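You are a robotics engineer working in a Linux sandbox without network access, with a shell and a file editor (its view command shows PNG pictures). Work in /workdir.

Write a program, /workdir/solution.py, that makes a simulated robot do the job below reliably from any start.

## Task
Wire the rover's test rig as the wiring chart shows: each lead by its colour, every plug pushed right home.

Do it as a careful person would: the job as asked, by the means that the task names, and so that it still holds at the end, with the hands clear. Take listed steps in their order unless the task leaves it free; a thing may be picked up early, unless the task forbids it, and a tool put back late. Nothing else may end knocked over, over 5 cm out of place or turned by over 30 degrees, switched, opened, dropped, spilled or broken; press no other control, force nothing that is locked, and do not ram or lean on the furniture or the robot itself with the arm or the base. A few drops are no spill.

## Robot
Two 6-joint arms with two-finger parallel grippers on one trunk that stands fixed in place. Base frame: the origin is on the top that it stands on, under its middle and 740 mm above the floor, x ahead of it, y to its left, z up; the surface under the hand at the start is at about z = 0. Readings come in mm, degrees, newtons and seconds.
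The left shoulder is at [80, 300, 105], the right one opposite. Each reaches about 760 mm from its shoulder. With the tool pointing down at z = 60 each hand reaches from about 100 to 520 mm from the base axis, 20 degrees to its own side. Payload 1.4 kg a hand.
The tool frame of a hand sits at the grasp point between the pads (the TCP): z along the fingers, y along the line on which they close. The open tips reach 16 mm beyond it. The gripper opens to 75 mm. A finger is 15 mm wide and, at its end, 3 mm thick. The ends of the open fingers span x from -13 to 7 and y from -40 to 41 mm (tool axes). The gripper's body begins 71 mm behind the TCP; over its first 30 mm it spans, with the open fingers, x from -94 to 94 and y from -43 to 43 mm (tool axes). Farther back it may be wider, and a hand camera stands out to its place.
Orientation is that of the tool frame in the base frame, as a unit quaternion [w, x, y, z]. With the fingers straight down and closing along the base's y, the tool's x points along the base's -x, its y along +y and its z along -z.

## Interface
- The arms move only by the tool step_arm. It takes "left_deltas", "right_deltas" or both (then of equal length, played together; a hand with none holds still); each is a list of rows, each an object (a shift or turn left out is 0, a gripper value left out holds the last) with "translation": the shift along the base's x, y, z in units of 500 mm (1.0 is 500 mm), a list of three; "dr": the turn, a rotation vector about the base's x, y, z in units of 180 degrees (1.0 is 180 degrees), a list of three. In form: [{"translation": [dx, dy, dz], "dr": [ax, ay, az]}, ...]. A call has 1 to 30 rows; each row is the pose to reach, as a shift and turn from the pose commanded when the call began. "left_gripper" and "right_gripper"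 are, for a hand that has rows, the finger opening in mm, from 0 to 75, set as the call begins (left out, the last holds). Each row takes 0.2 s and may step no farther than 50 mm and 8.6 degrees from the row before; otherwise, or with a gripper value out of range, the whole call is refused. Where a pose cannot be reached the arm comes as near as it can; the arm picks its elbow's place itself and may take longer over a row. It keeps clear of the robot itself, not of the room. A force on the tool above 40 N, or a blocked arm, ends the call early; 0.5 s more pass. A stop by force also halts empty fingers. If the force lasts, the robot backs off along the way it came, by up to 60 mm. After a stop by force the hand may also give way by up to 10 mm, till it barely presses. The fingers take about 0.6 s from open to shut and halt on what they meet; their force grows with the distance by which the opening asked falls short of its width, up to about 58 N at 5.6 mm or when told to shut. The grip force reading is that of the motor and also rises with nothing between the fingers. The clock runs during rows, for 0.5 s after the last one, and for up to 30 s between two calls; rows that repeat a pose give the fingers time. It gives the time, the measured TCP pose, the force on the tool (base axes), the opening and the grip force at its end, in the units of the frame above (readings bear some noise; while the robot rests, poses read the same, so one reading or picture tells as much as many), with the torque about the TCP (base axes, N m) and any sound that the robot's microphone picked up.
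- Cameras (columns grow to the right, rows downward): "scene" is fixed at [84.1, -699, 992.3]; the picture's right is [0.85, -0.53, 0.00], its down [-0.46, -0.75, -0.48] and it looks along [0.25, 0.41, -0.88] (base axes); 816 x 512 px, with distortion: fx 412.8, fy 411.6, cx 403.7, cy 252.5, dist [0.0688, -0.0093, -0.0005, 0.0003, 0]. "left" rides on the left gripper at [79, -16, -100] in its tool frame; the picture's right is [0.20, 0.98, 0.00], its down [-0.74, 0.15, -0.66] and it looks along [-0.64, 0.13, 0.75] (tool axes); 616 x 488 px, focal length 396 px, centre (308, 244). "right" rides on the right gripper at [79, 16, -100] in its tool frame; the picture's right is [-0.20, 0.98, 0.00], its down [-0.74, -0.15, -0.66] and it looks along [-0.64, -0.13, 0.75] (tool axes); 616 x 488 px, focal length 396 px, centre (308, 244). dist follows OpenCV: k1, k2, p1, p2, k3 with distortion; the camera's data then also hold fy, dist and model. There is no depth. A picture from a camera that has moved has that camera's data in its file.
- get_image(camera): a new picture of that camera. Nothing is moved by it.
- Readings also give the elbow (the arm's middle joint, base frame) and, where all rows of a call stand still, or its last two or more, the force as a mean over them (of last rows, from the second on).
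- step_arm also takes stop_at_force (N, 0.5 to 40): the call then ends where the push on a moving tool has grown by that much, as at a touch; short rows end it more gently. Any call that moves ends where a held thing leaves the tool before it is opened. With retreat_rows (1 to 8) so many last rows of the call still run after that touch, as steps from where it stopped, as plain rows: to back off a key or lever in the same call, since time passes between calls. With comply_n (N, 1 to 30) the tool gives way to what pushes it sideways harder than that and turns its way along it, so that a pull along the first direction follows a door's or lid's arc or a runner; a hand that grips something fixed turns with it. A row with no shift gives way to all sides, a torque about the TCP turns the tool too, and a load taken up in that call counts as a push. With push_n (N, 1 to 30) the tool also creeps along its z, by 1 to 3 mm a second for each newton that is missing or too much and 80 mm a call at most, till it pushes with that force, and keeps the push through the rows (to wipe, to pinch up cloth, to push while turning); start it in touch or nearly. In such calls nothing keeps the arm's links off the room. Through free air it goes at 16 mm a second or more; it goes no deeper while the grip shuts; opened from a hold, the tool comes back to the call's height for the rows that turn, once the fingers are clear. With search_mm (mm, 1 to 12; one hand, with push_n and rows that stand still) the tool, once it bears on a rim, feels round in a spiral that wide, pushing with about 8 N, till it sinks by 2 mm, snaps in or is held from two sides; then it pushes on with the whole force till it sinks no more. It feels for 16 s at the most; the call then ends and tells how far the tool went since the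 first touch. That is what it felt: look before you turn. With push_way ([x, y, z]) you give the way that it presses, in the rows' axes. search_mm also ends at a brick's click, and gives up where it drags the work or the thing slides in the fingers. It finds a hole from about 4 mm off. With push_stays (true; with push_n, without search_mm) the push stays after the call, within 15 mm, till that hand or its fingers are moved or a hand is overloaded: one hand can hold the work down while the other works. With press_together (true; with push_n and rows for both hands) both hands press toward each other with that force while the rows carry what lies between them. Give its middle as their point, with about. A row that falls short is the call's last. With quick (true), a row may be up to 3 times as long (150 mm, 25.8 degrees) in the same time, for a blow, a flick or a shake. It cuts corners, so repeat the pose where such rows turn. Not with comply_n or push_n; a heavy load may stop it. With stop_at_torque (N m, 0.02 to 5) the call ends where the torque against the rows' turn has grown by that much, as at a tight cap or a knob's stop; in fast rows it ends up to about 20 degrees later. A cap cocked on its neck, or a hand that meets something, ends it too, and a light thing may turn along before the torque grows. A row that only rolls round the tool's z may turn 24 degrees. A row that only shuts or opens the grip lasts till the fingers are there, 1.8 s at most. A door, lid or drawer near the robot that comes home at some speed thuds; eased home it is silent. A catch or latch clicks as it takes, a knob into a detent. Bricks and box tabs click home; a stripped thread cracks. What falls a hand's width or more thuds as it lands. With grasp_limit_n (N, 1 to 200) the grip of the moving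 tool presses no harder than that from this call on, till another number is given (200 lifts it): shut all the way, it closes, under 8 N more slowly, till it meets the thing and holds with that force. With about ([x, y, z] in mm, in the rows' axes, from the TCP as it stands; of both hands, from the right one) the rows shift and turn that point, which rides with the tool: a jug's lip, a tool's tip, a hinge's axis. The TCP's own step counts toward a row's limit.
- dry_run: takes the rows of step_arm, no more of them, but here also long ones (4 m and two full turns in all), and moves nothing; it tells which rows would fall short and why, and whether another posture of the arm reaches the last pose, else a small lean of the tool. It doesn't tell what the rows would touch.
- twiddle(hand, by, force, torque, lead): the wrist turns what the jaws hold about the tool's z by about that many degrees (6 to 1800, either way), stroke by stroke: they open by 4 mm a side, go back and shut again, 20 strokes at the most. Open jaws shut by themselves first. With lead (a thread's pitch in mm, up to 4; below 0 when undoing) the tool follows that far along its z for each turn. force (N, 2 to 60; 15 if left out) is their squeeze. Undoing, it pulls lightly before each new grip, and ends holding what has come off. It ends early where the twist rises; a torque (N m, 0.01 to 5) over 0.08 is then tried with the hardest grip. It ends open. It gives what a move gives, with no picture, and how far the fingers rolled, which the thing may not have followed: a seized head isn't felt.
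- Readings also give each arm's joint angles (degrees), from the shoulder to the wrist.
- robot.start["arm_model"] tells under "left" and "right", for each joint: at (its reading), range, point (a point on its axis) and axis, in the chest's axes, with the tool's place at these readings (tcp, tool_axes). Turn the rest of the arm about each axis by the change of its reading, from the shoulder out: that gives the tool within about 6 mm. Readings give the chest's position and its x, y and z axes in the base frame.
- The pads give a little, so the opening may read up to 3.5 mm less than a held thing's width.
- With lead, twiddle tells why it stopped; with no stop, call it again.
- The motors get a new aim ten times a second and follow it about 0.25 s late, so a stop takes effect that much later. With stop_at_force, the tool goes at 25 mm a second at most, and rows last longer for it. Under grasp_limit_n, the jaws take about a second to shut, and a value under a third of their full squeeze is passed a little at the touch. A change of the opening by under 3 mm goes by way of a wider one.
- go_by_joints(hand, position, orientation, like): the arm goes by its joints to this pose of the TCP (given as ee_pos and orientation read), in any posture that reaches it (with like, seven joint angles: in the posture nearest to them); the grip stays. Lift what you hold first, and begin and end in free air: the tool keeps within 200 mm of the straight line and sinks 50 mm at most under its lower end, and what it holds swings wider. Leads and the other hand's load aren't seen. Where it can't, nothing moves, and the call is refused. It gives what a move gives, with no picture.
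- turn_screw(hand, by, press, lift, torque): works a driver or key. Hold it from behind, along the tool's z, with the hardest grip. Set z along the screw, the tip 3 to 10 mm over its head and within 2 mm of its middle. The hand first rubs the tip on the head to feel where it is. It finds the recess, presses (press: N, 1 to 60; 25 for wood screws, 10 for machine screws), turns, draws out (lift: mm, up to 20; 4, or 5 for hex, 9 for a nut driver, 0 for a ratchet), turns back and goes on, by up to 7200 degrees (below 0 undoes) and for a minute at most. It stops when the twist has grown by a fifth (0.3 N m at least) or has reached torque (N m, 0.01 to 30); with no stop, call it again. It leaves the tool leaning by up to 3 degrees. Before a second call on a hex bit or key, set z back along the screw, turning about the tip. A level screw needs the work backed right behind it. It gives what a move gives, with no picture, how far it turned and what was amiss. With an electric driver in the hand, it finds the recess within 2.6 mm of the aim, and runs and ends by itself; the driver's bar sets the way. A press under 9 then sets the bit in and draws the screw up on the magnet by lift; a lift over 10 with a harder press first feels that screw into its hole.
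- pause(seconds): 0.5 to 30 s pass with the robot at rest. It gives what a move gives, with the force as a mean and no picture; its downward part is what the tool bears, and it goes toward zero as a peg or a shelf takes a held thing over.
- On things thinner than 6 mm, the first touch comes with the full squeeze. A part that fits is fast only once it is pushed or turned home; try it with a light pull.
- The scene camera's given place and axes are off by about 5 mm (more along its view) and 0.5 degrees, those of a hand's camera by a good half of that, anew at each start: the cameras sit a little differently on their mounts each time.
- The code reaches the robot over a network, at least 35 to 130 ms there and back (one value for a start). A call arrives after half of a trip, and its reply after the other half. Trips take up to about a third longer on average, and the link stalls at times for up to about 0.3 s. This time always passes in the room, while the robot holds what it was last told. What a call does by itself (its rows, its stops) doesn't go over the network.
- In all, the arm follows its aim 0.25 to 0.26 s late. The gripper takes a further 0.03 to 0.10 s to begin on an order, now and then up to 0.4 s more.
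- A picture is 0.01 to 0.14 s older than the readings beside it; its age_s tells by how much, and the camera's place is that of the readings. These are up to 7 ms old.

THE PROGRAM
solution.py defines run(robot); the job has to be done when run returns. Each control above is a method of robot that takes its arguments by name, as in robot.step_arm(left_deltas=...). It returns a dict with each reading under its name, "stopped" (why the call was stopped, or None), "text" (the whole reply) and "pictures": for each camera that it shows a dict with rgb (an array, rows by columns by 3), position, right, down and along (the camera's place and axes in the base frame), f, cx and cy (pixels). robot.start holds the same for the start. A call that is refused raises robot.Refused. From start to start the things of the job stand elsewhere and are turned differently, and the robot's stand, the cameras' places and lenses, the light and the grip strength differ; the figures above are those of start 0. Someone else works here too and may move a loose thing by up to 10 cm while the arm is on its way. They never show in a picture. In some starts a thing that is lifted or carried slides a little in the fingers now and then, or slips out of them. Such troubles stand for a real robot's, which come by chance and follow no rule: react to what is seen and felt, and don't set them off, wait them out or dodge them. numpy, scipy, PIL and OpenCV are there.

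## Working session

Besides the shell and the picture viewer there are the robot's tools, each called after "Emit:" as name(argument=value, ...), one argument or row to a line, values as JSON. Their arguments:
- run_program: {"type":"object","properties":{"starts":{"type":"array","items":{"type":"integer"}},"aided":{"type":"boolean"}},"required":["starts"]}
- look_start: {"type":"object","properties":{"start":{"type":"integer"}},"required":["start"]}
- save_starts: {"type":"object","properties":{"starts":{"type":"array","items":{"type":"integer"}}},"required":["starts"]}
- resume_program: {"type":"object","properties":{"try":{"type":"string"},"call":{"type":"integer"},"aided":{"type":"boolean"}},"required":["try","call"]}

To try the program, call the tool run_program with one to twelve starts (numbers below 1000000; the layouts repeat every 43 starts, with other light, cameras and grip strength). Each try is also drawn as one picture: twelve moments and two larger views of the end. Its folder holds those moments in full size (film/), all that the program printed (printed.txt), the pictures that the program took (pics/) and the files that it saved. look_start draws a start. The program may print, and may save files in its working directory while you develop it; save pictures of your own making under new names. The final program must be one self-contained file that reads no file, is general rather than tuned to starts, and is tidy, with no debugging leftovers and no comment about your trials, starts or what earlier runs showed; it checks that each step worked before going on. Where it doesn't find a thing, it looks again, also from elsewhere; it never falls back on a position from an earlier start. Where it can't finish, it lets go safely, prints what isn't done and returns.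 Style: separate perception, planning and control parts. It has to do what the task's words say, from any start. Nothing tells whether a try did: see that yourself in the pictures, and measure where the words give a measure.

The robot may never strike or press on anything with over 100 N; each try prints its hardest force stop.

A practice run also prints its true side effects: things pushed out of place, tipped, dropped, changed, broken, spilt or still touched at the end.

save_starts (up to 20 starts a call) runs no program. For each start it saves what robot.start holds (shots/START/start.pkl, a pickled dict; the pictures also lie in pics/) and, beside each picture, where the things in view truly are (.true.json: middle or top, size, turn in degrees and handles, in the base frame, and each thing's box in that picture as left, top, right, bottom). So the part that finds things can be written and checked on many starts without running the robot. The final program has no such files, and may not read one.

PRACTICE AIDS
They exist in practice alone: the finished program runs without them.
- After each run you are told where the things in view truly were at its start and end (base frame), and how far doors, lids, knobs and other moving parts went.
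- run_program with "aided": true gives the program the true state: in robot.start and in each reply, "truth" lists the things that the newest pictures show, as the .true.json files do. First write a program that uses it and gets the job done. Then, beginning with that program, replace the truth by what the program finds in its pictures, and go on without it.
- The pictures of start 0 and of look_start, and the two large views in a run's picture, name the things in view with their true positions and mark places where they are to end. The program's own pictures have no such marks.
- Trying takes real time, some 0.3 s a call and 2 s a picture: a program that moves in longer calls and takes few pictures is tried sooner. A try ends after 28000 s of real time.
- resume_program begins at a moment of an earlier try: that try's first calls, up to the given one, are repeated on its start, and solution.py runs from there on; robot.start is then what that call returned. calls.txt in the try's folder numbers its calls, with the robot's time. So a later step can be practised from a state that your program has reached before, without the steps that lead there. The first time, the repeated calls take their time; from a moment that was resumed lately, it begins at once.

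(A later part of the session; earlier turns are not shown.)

```bash
cd /workdir && ls && wc -l src/*.py && cat lg.sh && cat dv.sh mk.sh
```

```text
__pycache__
dev
dv.sh
lay.py
lg.sh
m.py
mk.sh
mont.py
old
pics
runs
shots
solution.py
src
start0
v
z.py
   130 src/10_geometry.py
    74 src/20_kinematics.py
   109 src/30_view.py
   187 src/32_rig.py
   156 src/34_plugs.py
   123 src/35_held.py
    57 src/36_chart.py
   156 src/50_room.py
   331 src/52_planner.py
   199 src/60_arm.py
   205 src/70_scout.py
   229 src/72_hands.py
   217 src/74_insert.py
   274 src/80_job.py
  2447 total
#!/bin/bash
# lg.sh run : compact log
grep -v -E "press |aim \[|heard: (snap|pop)|approach|^\[[0-9]+\] > pick|^\[[0-9]+\] rig .*[0-9]$|SETBACK in" runs/$1/log.txt | sed -e 's/  */ /g' -e 's/\. / /g' -e 's/\.\]/]/g' -e 's/\[ /[/g' | cut -c1-${2:-150}
#!/bin/bash
# dv.sh minutes setbacks : development build that stops after so many minutes from now
cd /workdir; echo "DEADLINE,MAX_SETBACKS=$(( $(date +%s) + $1*60 )),$2" > dev/cap.py; ./mk.sh dev/cap.py dev/tr.py
#!/bin/bash
# mk.sh dev files... : development build; no arguments: the clean program
cd /workdir; if [ $# -gt 0 ]; then cat src/*.py dev/hooks.py "$@" > solution.py; else cat src/*.py > solution.py; fi; python3 -m py_compile solution.py
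```

```bash
cd /workdir && cat src/80_job.py
```

```text
# ======================================================================================
# The job
# ======================================================================================

class Job:
    """Wires one lead after another. After a setback it frees the hands, looks again and goes on."""

    STEPS_PER_LEAD, CHECKS = 16, 10
    HARMLESS_TWIST = 45
    SWEEPS = (90, -90, 30, -150, 150, -30)       # the ways in which a socket is swept, on the rig

    def __init__(self, robot):
        self.link = Link(robot)
        calibration = Calibration()
        calibration.guess_rig(Pose(vec(270, 0, 0), rot_z(-90)))
        self.arms = {side: Arm(self.link, side, calibration) for side in SIDES}
        self.room = Room(calibration)
        self.planner = Planner(self.room)
        self.scout = Scout(self.arms, self.room, self.planner)
        self.handler = Handler(self.scout)
        self.wiring, self.layouts, self.in_hand = None, {}, None
        self.hints = {colour: [] for colour in COLOURS}
        self.steps = dict.fromkeys(COLOURS, 0)
        self.misses = dict.fromkeys(COLOURS, 0)
        self.sweeps = [0] * len(SOCKETS)
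        self.pushed_again, self.pops_explained = set(), 0

    @property
    def worker(self):
        return self.scout.worker

    def unfinished(self):
        """The leads that are not wired yet, in the order of work: one that is begun, then from the middle out."""
        def rank(colour):
            return (self.steps[colour] // 8, self.room.anchor(colour) is None,
                    abs(SOCKETS[max(self.wiring[colour]), 0]))
        return sorted((colour for colour, sockets in self.wiring.items()
                       if any(self.room.seated.get(socket) != colour for socket in sockets)), key=rank)

    def run(self):
        self.survey()
        for _ in range(self.CHECKS):
            self.wire()
            if self.check():
                break
        else:
            raise GiveUp("not every plug was seen to be right home")
        if self.unfinished():
            raise GiveUp("there were too many setbacks")

    def survey(self):
        self.scout.measure_cameras()
        self.scout.find_rig()
        self.scout.calibrate()
        self.wiring = self.scout.read_chart()
        self.scout.calibrate_helper()
        self.scout.search(COLOURS, self.scout.table_spots())

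    def wire(self):
        while self.unfinished() and self.steps[self.unfinished()[0]] < self.STEPS_PER_LEAD:
            colour = self.unfinished()[0]
            self.steps[colour] += 1
            try:
                if self.room.anchor(colour) is None:
                    self.first_end(colour)
                else:
                    self.second_end(colour)
            except Setback as setback:
                self.recover(colour, setback)

    def check(self):
        """Look at the seated plugs and see to the doubtful ones; tell whether there were none.

        Each lead's first plug is pushed again, since the lead has tugged at it, and after a stray pop all are.
        """
        stray_pop, self.pops_explained = self.link.count("pop") > self.pops_explained, self.link.count("pop")
        sound = True
        for socket, gap in self.scout.seated_gaps().items():
            colour = self.room.seated[socket]
            doubtful = gap is None or gap > LOOSE_GAP or socket == self.room.anchor(colour)
            try:
                if stray_pop or (doubtful and socket not in self.pushed_again):
                    sound = False
                    self.push_again(colour, socket)
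                elif gap is not None and gap > BLOCKED_GAP:
                    self.reseat(colour, socket)
                    return False
            except Setback as setback:
                self.recover(colour, setback)
                return False
        return sound

    def first_end(self, colour):
        """Seat one end of a loose lead, or bring the lead within the worker's reach."""
        self.scout.search([colour], self.hints[colour] + self.scout.table_spots())
        ends = self.room.plugs[colour]
        if not ends:
            self.room.troubles[colour] = []
            raise Setback(f"the {colour} lead was not found")
        choices = [(grasp, end) for end in ends for grasp in [self.work_grasp(end)] if grasp]
        if not choices:
            return self.relay(colour, ends)
        grasp, end = min(choices, key=lambda choice: choice[0].cost + 2 * self.room.trouble(choice[1])
                         + max(0, 30 - self.room.crowding(colour, choice[1].middle)) / 10)
        layout = self.plan_layout(colour, self.wiring[colour])
        slant = self.take(end, grasp)
        self.handler.lay_out(self.worker, layout, HANG_HEIGHT)
        self.seat(self.swivel(colour, layout.socket, slant))

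    def second_end(self, colour):
        """Seat the free end of a lead; if it cannot be taken as it lies, lay it or the whole lead down anew."""
        anchor, layout = self.room.anchor(colour), self.layout_of(colour)
        self.scout.search([colour], self.scout.tether_spots(anchor, layout.free_end.middle), 240)
        ends = self.room.plugs[colour]
        can_swivel = self.planner.swivel(self.worker.side, PICK_SLANTS[0], layout, True) is not None
        if not ends or not can_swivel or self.misses[colour] >= 4:
            return self.lay_out_anew(colour, anchor)
        grasp = self.work_grasp(ends[0])
        if grasp is None:
            return self.rearrange(ends[0], anchor)
        socket, lying = next(socket for socket in self.wiring[colour] if socket != anchor), ends[0].middle
        slant = self.take(ends[0], grasp)
        self.seat(self.swivel(colour, socket, slant))
        self.untwist(colour, self.planner.twist(anchor, lying, socket, self.worker.pose.R))
        if anchor not in self.pushed_again:
            self.push_again(colour, anchor)

    def untwist(self, colour, twist):
        """Turn a wired lead's plug in the hub till the lead stands up: a twisted one falls over the free sockets."""
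        socket = self.wiring[colour][0]
        while abs(twist) > self.HARMLESS_TWIST and self.room.free_near(self.wiring[colour]):
            stroke = self.planner.stroke(self.worker.side, socket, twist)
            if stroke is None:
                return
            self.handler.turn(self.worker, colour, socket, *stroke)
            self.pushed_again.add(socket)
            twist -= stroke[1]

    def push_again(self, colour, socket):
        self.handler.push_again(self.worker, colour, socket)
        self.pushed_again.add(socket)

    def work_grasp(self, plug):
        return self.planner.grasp(self.worker.side, plug, True) if self.room.trouble(plug) < 2 else None

    def relay(self, colour, ends):
        plan = self.planner.relay(self.worker.side, ends)
        if plan is None:
            for end in ends:
                self.room.note_trouble(end)
            raise Setback(f"neither arm reaches the {colour} lead")
        end, grasp, laid, dragged = plan
        self.handler.lay_down(self.arms[grasp.side], *self.pick(end, grasp), laid)
        self.room.plugs[colour] = [laid] + ([dragged] if dragged else [other for other in ends if other is not end])

    def rearrange(self, end, anchor):
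        plan = self.planner.rearrangement(self.worker.side, end, anchor)
        if plan is None:
            return self.lay_out_anew(end.colour, anchor)
        grasp, layout = plan
        self.misses[end.colour] += 2
        self.handler.lay_down(self.arms[grasp.side], *self.pick(end, grasp), layout.free_end)
        self.layouts[end.colour], self.room.plugs[end.colour] = layout, []

    def lay_out_anew(self, colour, anchor):
        self.misses[colour], self.room.troubles[colour] = 0, self.room.troubles[colour][-2:]
        self.room.note_trouble(self.layouts[colour].free_end)
        layout = self.plan_layout(colour, self.wiring[colour])
        held = self.unplug(colour, anchor)
        self.handler.lay_out(self.worker, layout, UPRIGHT_HANG_HEIGHT)
        self.seat(Insertion(self.handler, self.worker, colour, layout.socket, held))

    def plan_layout(self, colour, sockets):
        layout = self.planner.layout(self.worker.side, colour, sockets)
        if layout is None:
            raise Setback(f"there is no room to lay the {colour} lead out")
        self.layouts[colour] = layout
        return layout

    def layout_of(self, colour):
        """A lead's layout; a new one if the lead has come to hang from its other socket."""
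        anchor = self.room.anchor(colour)
        if anchor is None or anchor == self.layouts[colour].socket:
            return self.layouts[colour]
        return self.plan_layout(colour, [anchor])

    def pick(self, plug, grasp):
        try:
            return self.handler.pick(self.arms[grasp.side], plug, grasp)
        except Setback:
            self.room.note_trouble(plug)
            raise

    def take(self, plug, grasp):
        """Pick a plug up for work; give its slant in the hand."""
        plug, grasp = self.pick(plug, grasp)
        self.in_hand, self.room.plugs[plug.colour] = plug.colour, []
        return grasp.slant(plug)

    def unplug(self, colour, socket):
        self.pops_explained += 1
        held = self.handler.unplug(self.worker, colour, socket)
        self.in_hand, self.room.plugs[colour] = colour, []
        return held

    def swivel(self, colour, socket, slant):
        """Swivel the held plug till it sits well in the fingers; give the insertion that is to follow."""
        for _ in range(3):
            self.handler.swivel(self.worker, slant, self.layouts[colour])
            insertion = Insertion(self.handler, self.worker, colour, socket)
            insertion.look()
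            slant = slant_of(insertion.held) if insertion.held.score > 0.55 else -45
            if insertion.plug_sits_well() or slant > WORK_SLANTS[0] or (slant > -45 and grip_spot(insertion.held) < 8):
                break
        return insertion

    def seat(self, insertion):
        """Push the held plug home and let go of it."""
        colour, socket = insertion.colour, insertion.socket
        insertion.run()
        self.room.seated[socket], self.in_hand, self.misses[colour] = colour, None, 0
        self.pushed_again -= set(self.wiring[colour])
        if not self.handler.leave_home(self.worker, colour, socket) and self.sweeps[socket] < 2:
            self.reseat(colour, socket)

    def reseat(self, colour, socket):
        """Put a plug that rests on a lead in anew, after sweeping that aside, each time another way."""
        insertion = Insertion(self.handler, self.worker, colour, socket, self.unplug(colour, socket))
        self.sweeps[socket] += 1
        insertion.sweep(self.SWEEPS[(self.sweeps[socket] - 1) % len(self.SWEEPS)])
        self.seat(insertion)

    def recover(self, colour, setback):
        print(f"Trying again: {setback}.")
        self.misses[colour] += 1
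        if isinstance(setback, Snag):
            self.in_hand = None
        self.free_hands()
        lowest = min((arm.pose.p for arm in self.arms.values()), key=lambda place: place[2])
        self.hints[colour] = [vec(lowest[0], lowest[1], BODY_RADIUS)]
        if colour in self.layouts:
            self.hints[colour].append(self.layouts[colour].free_end.middle)
        self.room.plugs[colour] = []
        self.scout.find_rig_again()

    def free_hands(self):
        """Put down what a hand still holds, and raise the open hands."""
        colour, self.in_hand = self.in_hand, None
        for arm in self.arms.values():
            with suppress(Setback):
                if colour is not None and arm is self.worker and arm.holds_plug:
                    arm.grip_firmly()
                    self.handler.lift(arm, 100)
                    self.handler.put_down(arm, self.layout_of(colour))
            with suppress(Setback):
                if arm.opening < SOCKET_OPENING + 3 or arm.pose.p[2] < 60:
                    self.handler.let_go(arm)

    def finish(self):
        self.free_hands()
        for arm in self.arms.values():
            with suppress(Setback):
                self.scout.park(arm)


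def run(robot):
    job = Job(robot)
    try:
        job.run()
        print("Every lead is wired as the chart shows.")
    except (GiveUp, Setback) as reason:
        left = COLOURS if job.wiring is None else job.unfinished()
        print(f"Not done, since {reason}. Still to be wired: {', '.join(left) or 'none'}.")
    job.finish()
```

```bash
cd /workdir && cat src/50_room.py src/52_planner.py
```

```text
# ======================================================================================
# Planning: the room
# ======================================================================================

LEAD_LENGTH = 292                 # from one plug's grip spot to the other's
ARCH_TOP, TOWING_TOP = 170, 105   # over seated leads, an empty hand and one that tows stay this high
ROOM_LEFT, ROOM_BACK = 600, 725   # the side wall from the rig's middle, the back wall from the robot
TABLE_FRONT = -30
POSTS = [(ORIGIN, 62, 80), (ORIGIN, 30, 900)] + [(FOOT[side], 66, 125) for side in SIDES]
GRIP_OPENING, SOCKET_OPENING = 28, 21     # round a plug on the table, and round one on the rig
BOX_FRONT = 54
RIG_BOXES = ([((-PLATE_HALF, PLATE_FRONT, 0), (PLATE_HALF, PLATE_BACK, PLATE_TOP)),
              ((-HUB_HALF, HUB_FRONT, 0), (HUB_HALF, HUB_BACK, TOP))]
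             + [((u - 23, BOX_FRONT, 0), (u + 23, 150, 43)) for u in SOCKETS[5:, 0]])
FINGER_BALLS = np.array([[2, 1, 13, 3], [-5, 1, 13, 3], [-4, 2, 0, 7], [-18, 2, -3, 8], [-4, 4, -18, 10],
                         [-32, 3, -15, 9], [-46, 4, -27, 11], [-8, 9, -42, 15], [-60, 5, -40, 13]], float)
PARKED_ARM = np.array([[(-100, -100, 0), (100, 100, 450)], [(0, -85, 230), (350, 85, 450)]], float)
HAND_BALLS = np.array([[x, y, -76, 24] for x in (-74, -42, -10) for y in (-22, 22)] + [[-44, 0, -120, 48]], float)


def box_distances(points, boxes):
    """Each point's distance from the nearest of some boxes, below zero inside."""
    low, high = np.array(boxes, float).transpose(1, 0, 2)
    beyond = np.maximum(low - points[:, None], points[:, None] - high)
    return (np.linalg.norm(np.maximum(beyond, 0), axis=2) + np.minimum(beyond.max(axis=2), 0)).min(axis=1)


def line_distances(points, start, end):
    shares = np.clip((points - start) @ (end - start) / max(norm(end - start), 1) ** 2, 0, 1)
    return np.linalg.norm(points - start - np.outer(shares, end - start), axis=1)


def post_distances(points, foot, radius, height):
    out, over = np.linalg.norm(points[:, :2] - foot[:2], axis=1) - radius, points[:, 2] - height
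    return np.hypot(np.maximum(out, 0), np.maximum(over, 0)) + np.minimum(np.maximum(out, over), 0)


class Room:
    """What stands on the table, as far as it is known."""

    def __init__(self, calibration):
        self.calibration = calibration
        self.chart = None
        self.seated = {}
        self.plugs = {colour: [] for colour in COLOURS}
        self.troubles = {colour: [] for colour in COLOURS}

    @property
    def rig(self):
        return self.calibration.rig

    @property
    def likely_chart(self):
        """The chart stands behind the rig and faces the robot."""
        x, y, _ = self.rig.at(vec(0, (PLATE_FRONT + PLATE_BACK) / 2, 0))
        return chart_pose(x + 185, y, -90)

    def anchor(self, colour):
        """The socket that holds this lead, or None."""
        return next((socket for socket, held in self.seated.items() if held == colour), None)

    @contextmanager
    def without(self, socket):
        """The room as it is for a hand that is to grip the plug in a socket."""
        seated, self.seated = self.seated, {other: held for other, held in self.seated.items() if other != socket}
        try:
            yield
        finally:
            self.seated = seated

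    @property
    def side_wall(self):
        """How far left there is surely room: the wall stands clear of the rig, and of every lead."""
        return max([self.rig.p[1] + ROOM_LEFT] + [end.middle[1] + 65 for ends in self.plugs.values() for end in ends])

    def is_open(self, spots):
        """Whether each spot is on the open table, where a loose plug can lie."""
        spots = np.reshape(spots, (-1, 3)) * vec(1, 1, 0)
        gaps = [box_distances(self.rig.local(spots), RIG_BOXES), self._chart_distances(spots) - 10,
                self._post_distances(spots), spots[:, 0] - TABLE_FRONT, ROOM_BACK - spots[:, 0],
                self.rig.p[1] + ROOM_LEFT + 60 - spots[:, 1]]
        return np.min(gaps, axis=0) > 10

    def in_sight(self, eye, spot):
        points = np.linspace(eye, spot + 5 * UP, 50)
        return np.min([self._chart_distances(points), self._rig_distances(points, 1), self._post_distances(points)]) > 0

    def distances(self, points):
        """How far points are from the rig with its seated plugs, the chart, the walls and the robot's posts."""
        return np.min([self._rig_distances(points), self._chart_distances(points) - 12, self._post_distances(points),
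                       self.side_wall - points[:, 1], ROOM_BACK - points[:, 0]], axis=0)

    def gaps(self, side, q, towing=False, opening=GRIP_OPENING):
        """The gap round an arm, and how far it is over the leads on the table and on the rig."""
        fingers = FINGER_BALLS + vec(0, BODY_RADIUS if towing else opening / 2, 0, 0)
        hand = np.vstack([fingers, fingers * vec(1, -1, 1, 1), HAND_BALLS, vec(86, 17 * MIRROR[side], -108, 26)])
        (shoulder, elbow, knuckle, wrist), tool = skeleton(side, q)
        true_tool = self.calibration.tool(side, q)
        middles = np.vstack([true_tool.at(hand[:, :3]), elbow, (elbow + knuckle) / 2, knuckle, wrist])
        radii = np.r_[hand[:, 3], 55, 35, 50, 45]
        other_arm = PARKED_ARM + FOOT[side] * vec(1, -1, 1)
        over_table = middles[:, 2] - radii
        as_read = tool.at(hand[:, :3])
        own_body = np.minimum(line_distances(as_read, shoulder, elbow) - 35, self._post_distances(as_read) - 5)
        gap = min((np.minimum(self.distances(middles), box_distances(middles, other_arm)) - radii).min(),
                  (own_body - hand[:, 3]).min(),
                  (over_table + np.where(radii < 20, 20, 0)).min())
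        headroom = over_table.min() - 15
        if towing:
            plug = true_tool.at(GRIP_POINT[None])
            headroom = min(headroom, min(self.distances(plug)[0], plug[0, 2] - 5, self._arch_distance(plug)) - 34)
        if self.seated:
            ends = SOCKETS[list(self.seated)]
            arches = [(ends.min(axis=0) - 15, np.r_[ends.max(axis=0)[:2] + 15, TOWING_TOP if towing else ARCH_TOP])]
            headroom = min(headroom, (box_distances(self.rig.local(middles), arches) - radii).min())
        return float(gap), float(headroom)

    def free_near(self, sockets):
        """Whether a lead in these sockets could fall over another socket that is still free."""
        free = [i for i in range(len(SOCKETS)) if i not in self.seated and i not in sockets]
        return bool((line_distances(SOCKETS[free], SOCKETS[sockets[0]], SOCKETS[sockets[-1]]) < 100).any())

    def crowding(self, colour, spot):
        """How far a spot is from the other loose leads."""
        points = [np.linspace(ends[0].tip, ends[-1].tip if len(ends) > 1 else ends[0].point(200), 60)
                  for other, ends in self.plugs.items() if other != colour and ends]
        return np.linalg.norm(np.vstack(points)[:, :2] - spot[:2], axis=1).min() if points else np.inf

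    def note_trouble(self, plug):
        self.troubles[plug.colour].append(plug.middle)

    def trouble(self, plug, within=30):
        """How often a plug of this colour could not be taken at about this spot."""
        return sum(norm(spot - plug.middle) < within for spot in self.troubles[plug.colour])

    def _rig_distances(self, points, first_box=0):
        plugs = [(SOCKETS[i] - 7, SOCKETS[i] + vec(7, 7, 38)) for i in self.seated]
        return box_distances(self.rig.local(points), RIG_BOXES[first_box:] + plugs)

    def _arch_distance(self, point):
        """How far a point is from the walls that the wired leads stand in."""
        ends = self.rig.at(SOCKETS)
        aside = min((line_distances(point * vec(1, 1, 0) + UP * TOP, ends[a], ends[b])[0]
                     for a, b in combinations(self.seated, 2) if self.seated[a] == self.seated[b]), default=np.inf)
        return np.hypot(aside, max(point[0, 2] - ARCH_TOP + 20, 0))

    @staticmethod
    def _post_distances(points):
        return np.min([post_distances(points, *post) for post in POSTS], axis=0)

    def _chart_distances(self, points):
        if self.chart is None:
            return box_distances(self.likely_chart.local(points), [((-300, -25, -99), (300, 200, CHART_HEIGHT))])
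        return box_distances(self.chart.local(points), [((-CHART_HALF, 0, -99), (CHART_HALF, 170, CHART_HEIGHT))])


# ======================================================================================
# Planning: poses and ways
# ======================================================================================
# A plug is picked up at a slant well below zero, and swivelled in the grip till the camera
# sees its pin and a hand that is tilted a little holds it upright.

WORK_SLANTS, PICK_SLANTS = (-6, 42), (-70, -61)      # the latter: the least, and the best
STANDING_SLANT = 12               # at which a plug in a socket is gripped
STRAIGHTEST = 45                  # at a straighter elbow, the joints' friction reads as a great force
TETHER, TAUT = 200, 235           # how far from its socket a lead's free end lies, and how far it can be taken
SWIVEL_TETHER = 200               # how far from there it can be stood upright
HANG_HEIGHT, UPRIGHT_HANG_HEIGHT = 335, 255     # of a hand from which a lead just hangs clear of the table
PIVOT = vec(3, 0, 10.5)           # where a swivelled plug's axis passes between the pads
SWIVEL_RADIUS, FIRST_TILT, LAST_LEAN = 26, -11, 20


@dataclass
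class Grasp:
    side: str
    tilt: float
    pin_away: bool
    for_work: bool = True
    cost: float = 0.

    def pose(self, plug):
        return Pose.placing(GRIP_POINT, plug.middle, hand_axes(plug.yaw + (0 if self.pin_away else 180), self.tilt))

    def slant(self, plug):
        return self.tilt + (plug.dip - 90 if self.pin_away else 90 - plug.dip)


@dataclass
class Swivel:
    """The hand's way round a pin that bears on the foot of an upright face of the rig.

    The hand first goes ahead till the plug is nearly upright, and then tilts about the plug.
    """
    corner: np.ndarray
    yaw: float
    slant: float
    last_tilt: float

    def poses(self):
        first_lean = max(FIRST_TILT - self.slant, LAST_LEAN + 6)
        first_tilt = self.slant + first_lean
        stages = ([(lean, first_tilt) for lean in np.arange(first_lean, LAST_LEAN + 3, -8)]
                  + [(LAST_LEAN, tilt) for tilt in np.linspace(first_tilt, self.last_tilt, 7)])
        tip = self.corner - level(self.yaw) * PIN_RADIUS + UP * 5.5
        return [Pose.placing(PIVOT, tip - SWIVEL_RADIUS * plug_axis(self.yaw, 90 - lean), hand_axes(self.yaw, tilt))
                for lean, tilt in stages]


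@dataclass
class Layout:
    """How a lead is laid out: the socket that is filled first, how the other end is to lie, and where it lands."""
    socket: int
    free_end: Plug
    landing: np.ndarray


class Planner:
    """Chooses poses and ways that the arms can take. A little chance makes a second try differ from the first."""

    def __init__(self, room):
        self.room, self.calibration = room, room.calibration
        self.chance = np.random.default_rng(0)

    def joints(self, side, pose, gap=2., in_passing=False, opening=GRIP_OPENING):
        """The joint readings for a pose that the arm can take with this gap round it, else None."""
        q = self.calibration.joints(side, pose)
        if q is None or min((q - JOINT_MIN).min(), (JOINT_MAX - q).min()) < 3.5 or q[2] < STRAIGHTEST:
            return None
        if norm(skeleton(side, q)[0][3, :2] - FOOT[side][:2]) < 45:
            return None
        room, headroom = self.room.gaps(side, q, opening=opening)
        return q if room >= gap and (headroom >= 0 or not in_passing) else None

    def can(self, side, *poses, **room):
        return all(self.joints(side, pose, **room) is not None for pose in poses)

    def cheapest(self, options, allowed, dither=0.3):
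        """The cheapest of some (cost, option) pairs that is allowed, or None."""
        ranked = sorted(options, key=lambda option: option[0] + dither * self.chance.random())
        return next((option for _, option in ranked if allowed(option)), None)

    @staticmethod
    def aloft(q):
        """The joints of the arm drawn up and in, facing the way it does."""
        return vec(q[0], -2, 72, 80, 90, q[5])

    @staticmethod
    def hoisted(q):
        """The joints of the arm held so high that a lead hangs clear of everything."""
        return vec(q[0], -4, 52, 50, 90, 0)

    def route(self, side, start, goal, towed=None):
        """Joint waypoints up from the start, across, and down to the goal; low for a hand that tows a lead."""
        detours = [] if towed else [[]]
        for height in (60, 90, 120, 155, 190) if towed else (70, 120, 170, 210):
            up, down = (self.raised(side, q, height) for q in (start, goal))
            detours += [[up, down], [up, (up + down) / 2 + vec(0, 12, -16, 4, 0, 0), down]]
        if not towed:
            detours += [[up, *map(self.aloft, ends), down] for ends in ([goal], [start], [start, goal])]
        best, least = None, np.inf
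        for detour in detours:
            risk = self._risk(side, [start, *detour, goal], towed)
            if risk < 0.9 * least - 30:
                best, least = detour, risk
            if least < 30:
                break
        return [*best, goal]

    def _risk(self, side, way, towed):
        """How much room a way lacks, summed over its length."""
        points = np.vstack([np.linspace(a, b, 3 + int(np.abs(b - a).max() / 3)) for a, b in zip(way, way[1:])])
        spots = np.array([forward(side, q).p for q in points])
        gap, headroom = np.array([self.room.gaps(side, q, towed is not None) for q in points]).T
        lack = 30 * np.maximum(-gap, 0) + 2 * np.maximum(8 - gap, 0) + np.maximum(-headroom, 0)
        anchor = self.room.anchor(towed)
        if anchor is not None:
            lack += np.maximum(np.linalg.norm(spots - self.room.rig.at(SOCKETS[anchor] + 10 * UP), axis=1) - TAUT, 0)
        steps = np.linalg.norm(np.diff(spots, axis=0), axis=1) + np.abs(np.diff(points, axis=0)).max(axis=1)
        return (lack[1:] + lack[:-1]) @ steps / 2

    def raised(self, side, q, height):
        """The joints of the tool raised to a height, or as near it as the arm allows, tilting it if need be."""
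        pose = self.calibration.tool(side, q)
        tries = (self.joints(side, Pose(pose.p + UP * rise, pose.R @ rot_y(tilt)), gap)
                 for gap in (0, -20) for rise in np.arange(height - pose.p[2], 0, -25) for tilt in (0, -8, 8, -16, 16))
        return next((higher for higher in tries if higher is not None), q)

    def hanging(self, side, landing, height=HANG_HEIGHT):
        """The joints at which a held lead hangs over a spot, or as near it as the arm reaches; else None."""
        spots = [landing + unit(FOOT[side] - landing) * nearer for nearer in (0, 35, 70, 105)]
        tries = (self.joints(side, Pose(spot + height * UP, hand_axes(heading(spot - FOOT[side]), tilt)), 10)
                 for spot in spots if self.room.is_open(spot) for tilt in (50, 62, 38, 75, 25))
        return next((q for q in tries if q is not None), None)

    def viewpoint(self, side, mount, spot, distance, facing=None, best_tilt=0):
        """A pose whose camera sees a spot beyond the fingertips, from about this far."""
        sight = mount.R @ unit(vec(0, -0.3, 1))
        ahead = heading(spot - FOOT[side]) if facing is None else facing
        options = [(abs(np.log(far)) * 5 + abs(tilt - best_tilt) / 14 + abs(turn) / (70 if facing is None else 25),
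                    Pose.placing(mount.p + sight * distance * far, spot, hand_axes(ahead + turn, tilt)))
                   for far in (0.8, 1, 1.2, 1.5) for tilt in (-10, 0, 10, 20, 30, 42, 54)
                   for turn in (0, -25, 25, -50, 50, -80, 80, -120, 120, 180)]
        return self.cheapest(options, lambda pose: (
            pose.p[2] > 50 and self.joints(side, pose, 12, True) is not None
            and self.room.in_sight(pose.at(mount.p), spot)))

    def grasp(self, side, plug, for_work, ways=(True, False)):
        """The best way for an arm to pick a plug up, or None. For work, its pin must point away from the camera."""
        best_tilt = PICK_SLANTS[1] + 90 - 0.6 * plug.dip
        options = []
        for pin_away, tilt in product((True,) if for_work else ways, (-18, -9, 0, 7, 14, 22, 28, 34)):
            grasp = Grasp(side, tilt, pin_away, for_work)
            grasp.cost = abs(tilt - (best_tilt if for_work else 5)) / (10 if for_work else 30)
            if not for_work or grasp.slant(plug) > PICK_SLANTS[0]:
                options.append((grasp.cost, grasp))

        def allowed(grasp):
            pose = grasp.pose(plug)
            return self.can(side, *[pose.shifted(UP * rise) for rise in (0, 50)])
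        return self.cheapest(options, allowed)

    def regrasp(self, grasp, plug):
        """The same kind of grasp, for a plug that is now known better."""
        return self.grasp(grasp.side, plug, grasp.for_work, (grasp.pin_away,))

    def swivel(self, side, slant, layout, tethered):
        """Where a plug that is held at this slant is best swivelled: near where its lead lies, and near its socket."""
        rig = self.room.rig
        faces = [(vec(u, HUB_FRONT, PLATE_TOP + 3), 90) for u in range(-72, 73, 18)]
        for way in (-1, 1):
            faces += [(vec(way * u, PLATE_FRONT, 0), 90) for u in (120, 135, 150)]
            faces += [(vec(way * u, BOX_FRONT, PLATE_TOP + 3), 90) for u in (128, 140)]
            faces += [(vec(way * PLATE_HALF, v, 0), 90 + 90 * way) for v in (-20, 10, 35)]
        options = []
        for (corner, facing), turn, tilt in product(faces, (0, -15, 15, -28, 28), (35, 31, 39, 27)):
            least = PICK_SLANTS[1 if corner[2] else 0]      # over the plate, the fingers cannot begin any lower
            swivel = Swivel(rig.at(corner), heading(rig.R[:, 0]) + facing + turn, max(slant, least), tilt)
            span = norm((corner - SOCKETS[layout.socket])[:2])
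            cost = (norm(swivel.corner - layout.free_end.middle) / 120 + max(0, span - 110) / 25
                    + (turn / 16) ** 2 + abs(35 - tilt) / 8)
            options += [(cost, swivel)] if span < SWIVEL_TETHER or not tethered else []

        def allowed(swivel):
            poses = swivel.poses()
            return self.can(side, poses[-1], poses[0], poses[-7], poses[0].shifted(UP * 40),
                            poses[-1].shifted(UP * 25), opening=SOCKET_OPENING)
        return self.cheapest(options, allowed)

    def layout(self, side, colour, sockets):
        """The layout that leaves a lead's second plug easy to pick up, else any that can be made, else None."""
        def possible(layout):
            return self.hanging(side, layout.landing) is not None

        def handy(layout):
            return (possible(layout) and self._graspable(side, layout.free_end)
                    and self.swivel(side, PICK_SLANTS[0], layout, True) is not None)
        options = self._layouts(colour, sockets)
        return self.cheapest(options, handy, 0.6) or self.cheapest(options, possible, 2)

    def _layouts(self, colour, sockets):
        """The layouts with their costs. Beside the rig there is more room than before it.

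        As the held plug is taken to the rig's front, the other one is drawn that way and turns.
        A lead that hangs from a device would end up twisted by a whole turn, so the hub is filled first.
        """
        rig, room = self.room.rig, self.room
        twisted = 8 if room.free_near(sockets) else 1.5
        seated = rig.at(SOCKETS[[socket for socket in room.seated if socket not in sockets]] * vec(1, 1, 0))
        options = []
        for socket, yaw in product(sockets, range(0, 360, 10)):
            anchor, drift = rig.at(SOCKETS[socket] * vec(1, 1, 0)), 12 * level(yaw) @ rig.R[:, 0]
            end = Plug(colour, anchor + level(yaw - drift) * TETHER + UP * BODY_RADIUS, level(yaw + 2 * drift))
            gap = room.distances(end.point([-40, 0, 50])).min()
            crossed = (line_distances(seated, anchor, end.middle) < 30).sum()
            from_feet = min(norm(end.middle - foot) for foot in FOOT.values())
            u, v, _ = rig.local(end.middle)
            cost = (max(0, 60 - gap) / 15 + max(0, 40 - room.crowding(colour, end.middle)) / 25 + crossed
                    + np.clip((PLATE_HALF + 70 - abs(u)) / 20, 0, 3.5) + abs(v - 10) / 100
                    + max(0, 240 - from_feet) / 25 + 2 * room.trouble(end, 70) + twisted * (socket not in HUB))
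            options += [(cost, Layout(socket, end, anchor + level(yaw) * (TAUT + 40)))] if gap > 10 else []
        return options

    def rearrangement(self, worker, end, socket):
        """For a seated lead whose free end the worker cannot take: how to pick that up, and the new layout."""
        grasps = [self.grasp(side, end, False, (pin_away,)) for side, pin_away in product(SIDES, (True, False))]
        options = []
        for (cost, layout), grasp, turn in product(self._layouts(end.colour, [socket]), filter(None, grasps),
                                                   (0, -25, 25, -50, 50)):
            laid = Plug(end.colour, layout.free_end.middle, level(layout.free_end.yaw + turn))
            cost += grasp.cost + norm(laid.middle - end.middle) / 60 + abs(turn) / 30 + (grasp.side != worker)
            if 30 < norm(laid.middle - end.middle) < 1.5 * TETHER:
                options.append((cost, (grasp, Layout(socket, laid, layout.landing))))
        return self.cheapest(options, lambda option: (
            self._can_lay(option[0], option[1].free_end) and self._graspable(worker, option[1].free_end)))

    def _can_lay(self, grasp, laid):
        pose = grasp.pose(laid)
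        ends = laid.point([-PIN_LENGTH, 50])
        return (self.room.is_open(ends).all() and ends[:, 0].min() > TABLE_FRONT + 70
                and self.room.distances(ends[:1])[0] > 25 and self.can(grasp.side, pose, pose.shifted(UP * 50)))

    def _graspable(self, side, plug):
        """Whether a plug can be taken for work, also if it comes to lie a little otherwise."""
        return all(self.grasp(side, Plug(plug.colour, plug.middle + plug.axis * shift, level(plug.yaw + turn)), True)
                   for shift, turn in ((-20, -18), (-20, 18), (25, -18), (25, 18)))

    def upright(self, side, mount, held, socket):
        """Tool axes that hold a plug upright over a socket, with room to spare and the rig's marks in sight."""
        rig = self.room.rig
        hole = rig.at(SOCKETS[socket])
        options = []
        for turn, lean in product(range(-75, 76, 15), (0, -3, 3)):
            axes = hand_axes(heading(rig.R[:, 1]) + turn, slant_of(held) + lean)
            camera = Pose.placing(held.tip, hole, axes) @ mount
            seen = camera.local(rig.at(MARKS))
            in_sight = (np.abs(seen[:, :2] / seen[:, 2:] + vec(0, 0.2)) < vec(0.68, 0.36)).all(axis=1).sum()
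            twist = abs(wrap(heading(rig.R[:, 1]) + turn - heading(hole - FOOT[side])))
            cramp = max(0, 125 - norm((camera.p - FOOT[side])[:2]))
            options.append((abs(turn) / 40 + twist / 60 + abs(lean) + max(0, 8 - in_sight) / 4 + cramp / 8, axes))
        for gap in (2, -3, -8):
            axes = self.cheapest(options, lambda axes: self.can(
                side, *[Pose.placing(held.tip, hole + UP * rise, axes) for rise in (-PIN_LENGTH, 5, 30)],
                gap=gap, opening=SOCKET_OPENING))
            if axes is not None:
                return axes
        return None

    def twist(self, anchor, lying, socket, axes):
        """How far a lead is twisted when a hand has taken its free end from where it lay into a socket.

        Turning either plug to the left in its socket takes so much twist out.
        """
        rig = self.room.rig
        chord, lay = (heading(spot - SOCKETS[anchor]) for spot in (SOCKETS[socket], rig.local(lying)))
        if anchor not in HUB and abs(lay) > 90:
            chord += 360
        return 2 * (chord - 90) + wrap(90 - lay) - wrap(heading(rig.R.T @ axes[:, 1]) - 180)

    def stroke(self, side, socket, angle):
        """Tool axes from which a plug can be turned in its socket by the most of an angle, and that much; or None."""
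        rig, way = self.room.rig, np.sign(angle)
        turns = way * np.arange(-60, 61, 10)
        axes = [hand_axes(heading(rig.R[:, 1]) + turn, STANDING_SLANT) for turn in turns]
        with self.room.without(socket):
            free = [self.can(side, *[Pose.placing(GRIP_POINT, rig.at(SOCKETS[socket]) + UP * (GRIP_SPOT + rise), R)
                                     for rise in (0, 32)], gap=1, opening=SOCKET_OPENING) for R in axes]
        options = [(abs(abs(angle) - 10 * (last - first)) + abs(turns[first] + turns[last]) / 8,
                    (axes[first], turns[last] - turns[first]))
                   for first, last in combinations(range(len(turns)), 2) if all(free[first:last + 1])]
        return self.cheapest(options, lambda option: abs(option[1]) > 20)

    def relay(self, worker, ends):
        """For a lead that the worker cannot take: which end to move, how, and where to lay it."""
        rig = self.room.rig
        options = []
        for side, end in product(SIDES, ends):
            grasp = self.grasp(side, end, False)
            if grasp is None:
                continue
            other = next((e for e in ends if e is not end), None)
            tail = other.middle if other else end.point(GRIP_SPOT + LEAD_LENGTH)
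            wing = np.sign(rig.local(end.middle)[0])
            for u, v, yaw in product(range(230, 500, 45), range(-190, 260, 45), range(0, 360, 20)):
                laid = Plug(end.colour, rig.at(vec(wing * u, v, BODY_RADIUS)), level(yaw))
                back = tail - laid.middle
                dragged = Plug(end.colour, laid.middle + unit(back) * min(norm(back), LEAD_LENGTH), unit(back))
                cost = (grasp.cost + norm(laid.middle - end.middle) / 150 + abs(wrap(yaw - heading(-back))) / 30
                        + max(0, LEAD_LENGTH - 20 - norm(back)) / 40 + (u - 230) / 300
                        + max(0, 20 - self.room.crowding(end.colour, end.middle)) / 8 + 2 * self.room.trouble(end))
                options.append((cost, (end, grasp, laid, dragged if norm(back) > LEAD_LENGTH + 40 else None)))

        def handy(plug):
            further = Plug(plug.colour, plug.middle + 25 * unit(plug.middle - FOOT[worker]) * vec(1, 1, 0), plug.axis)
            turned = [Plug(plug.colour, plug.middle, level(plug.yaw + turn)) for turn in (-20, 20)]
            return (self.room.crowding(plug.colour, plug.middle) > 35 and not self.room.trouble(plug) and all(
                self.can(worker, Grasp(worker, 28, True).pose(p).shifted(UP * 30)) for p in [further] + turned))

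        def possible(option):
            return self._can_lay(*option[1:3])

        def helpful(option):
            return possible(option) and any(plug is not None and handy(plug) for plug in option[2:])

        halfway = [(norm(option[2].middle - FOOT[worker]) / 100 + cost / 3, option) for cost, option in options]
        return self.cheapest(options, helpful) or self.cheapest(halfway, possible, 2)
```

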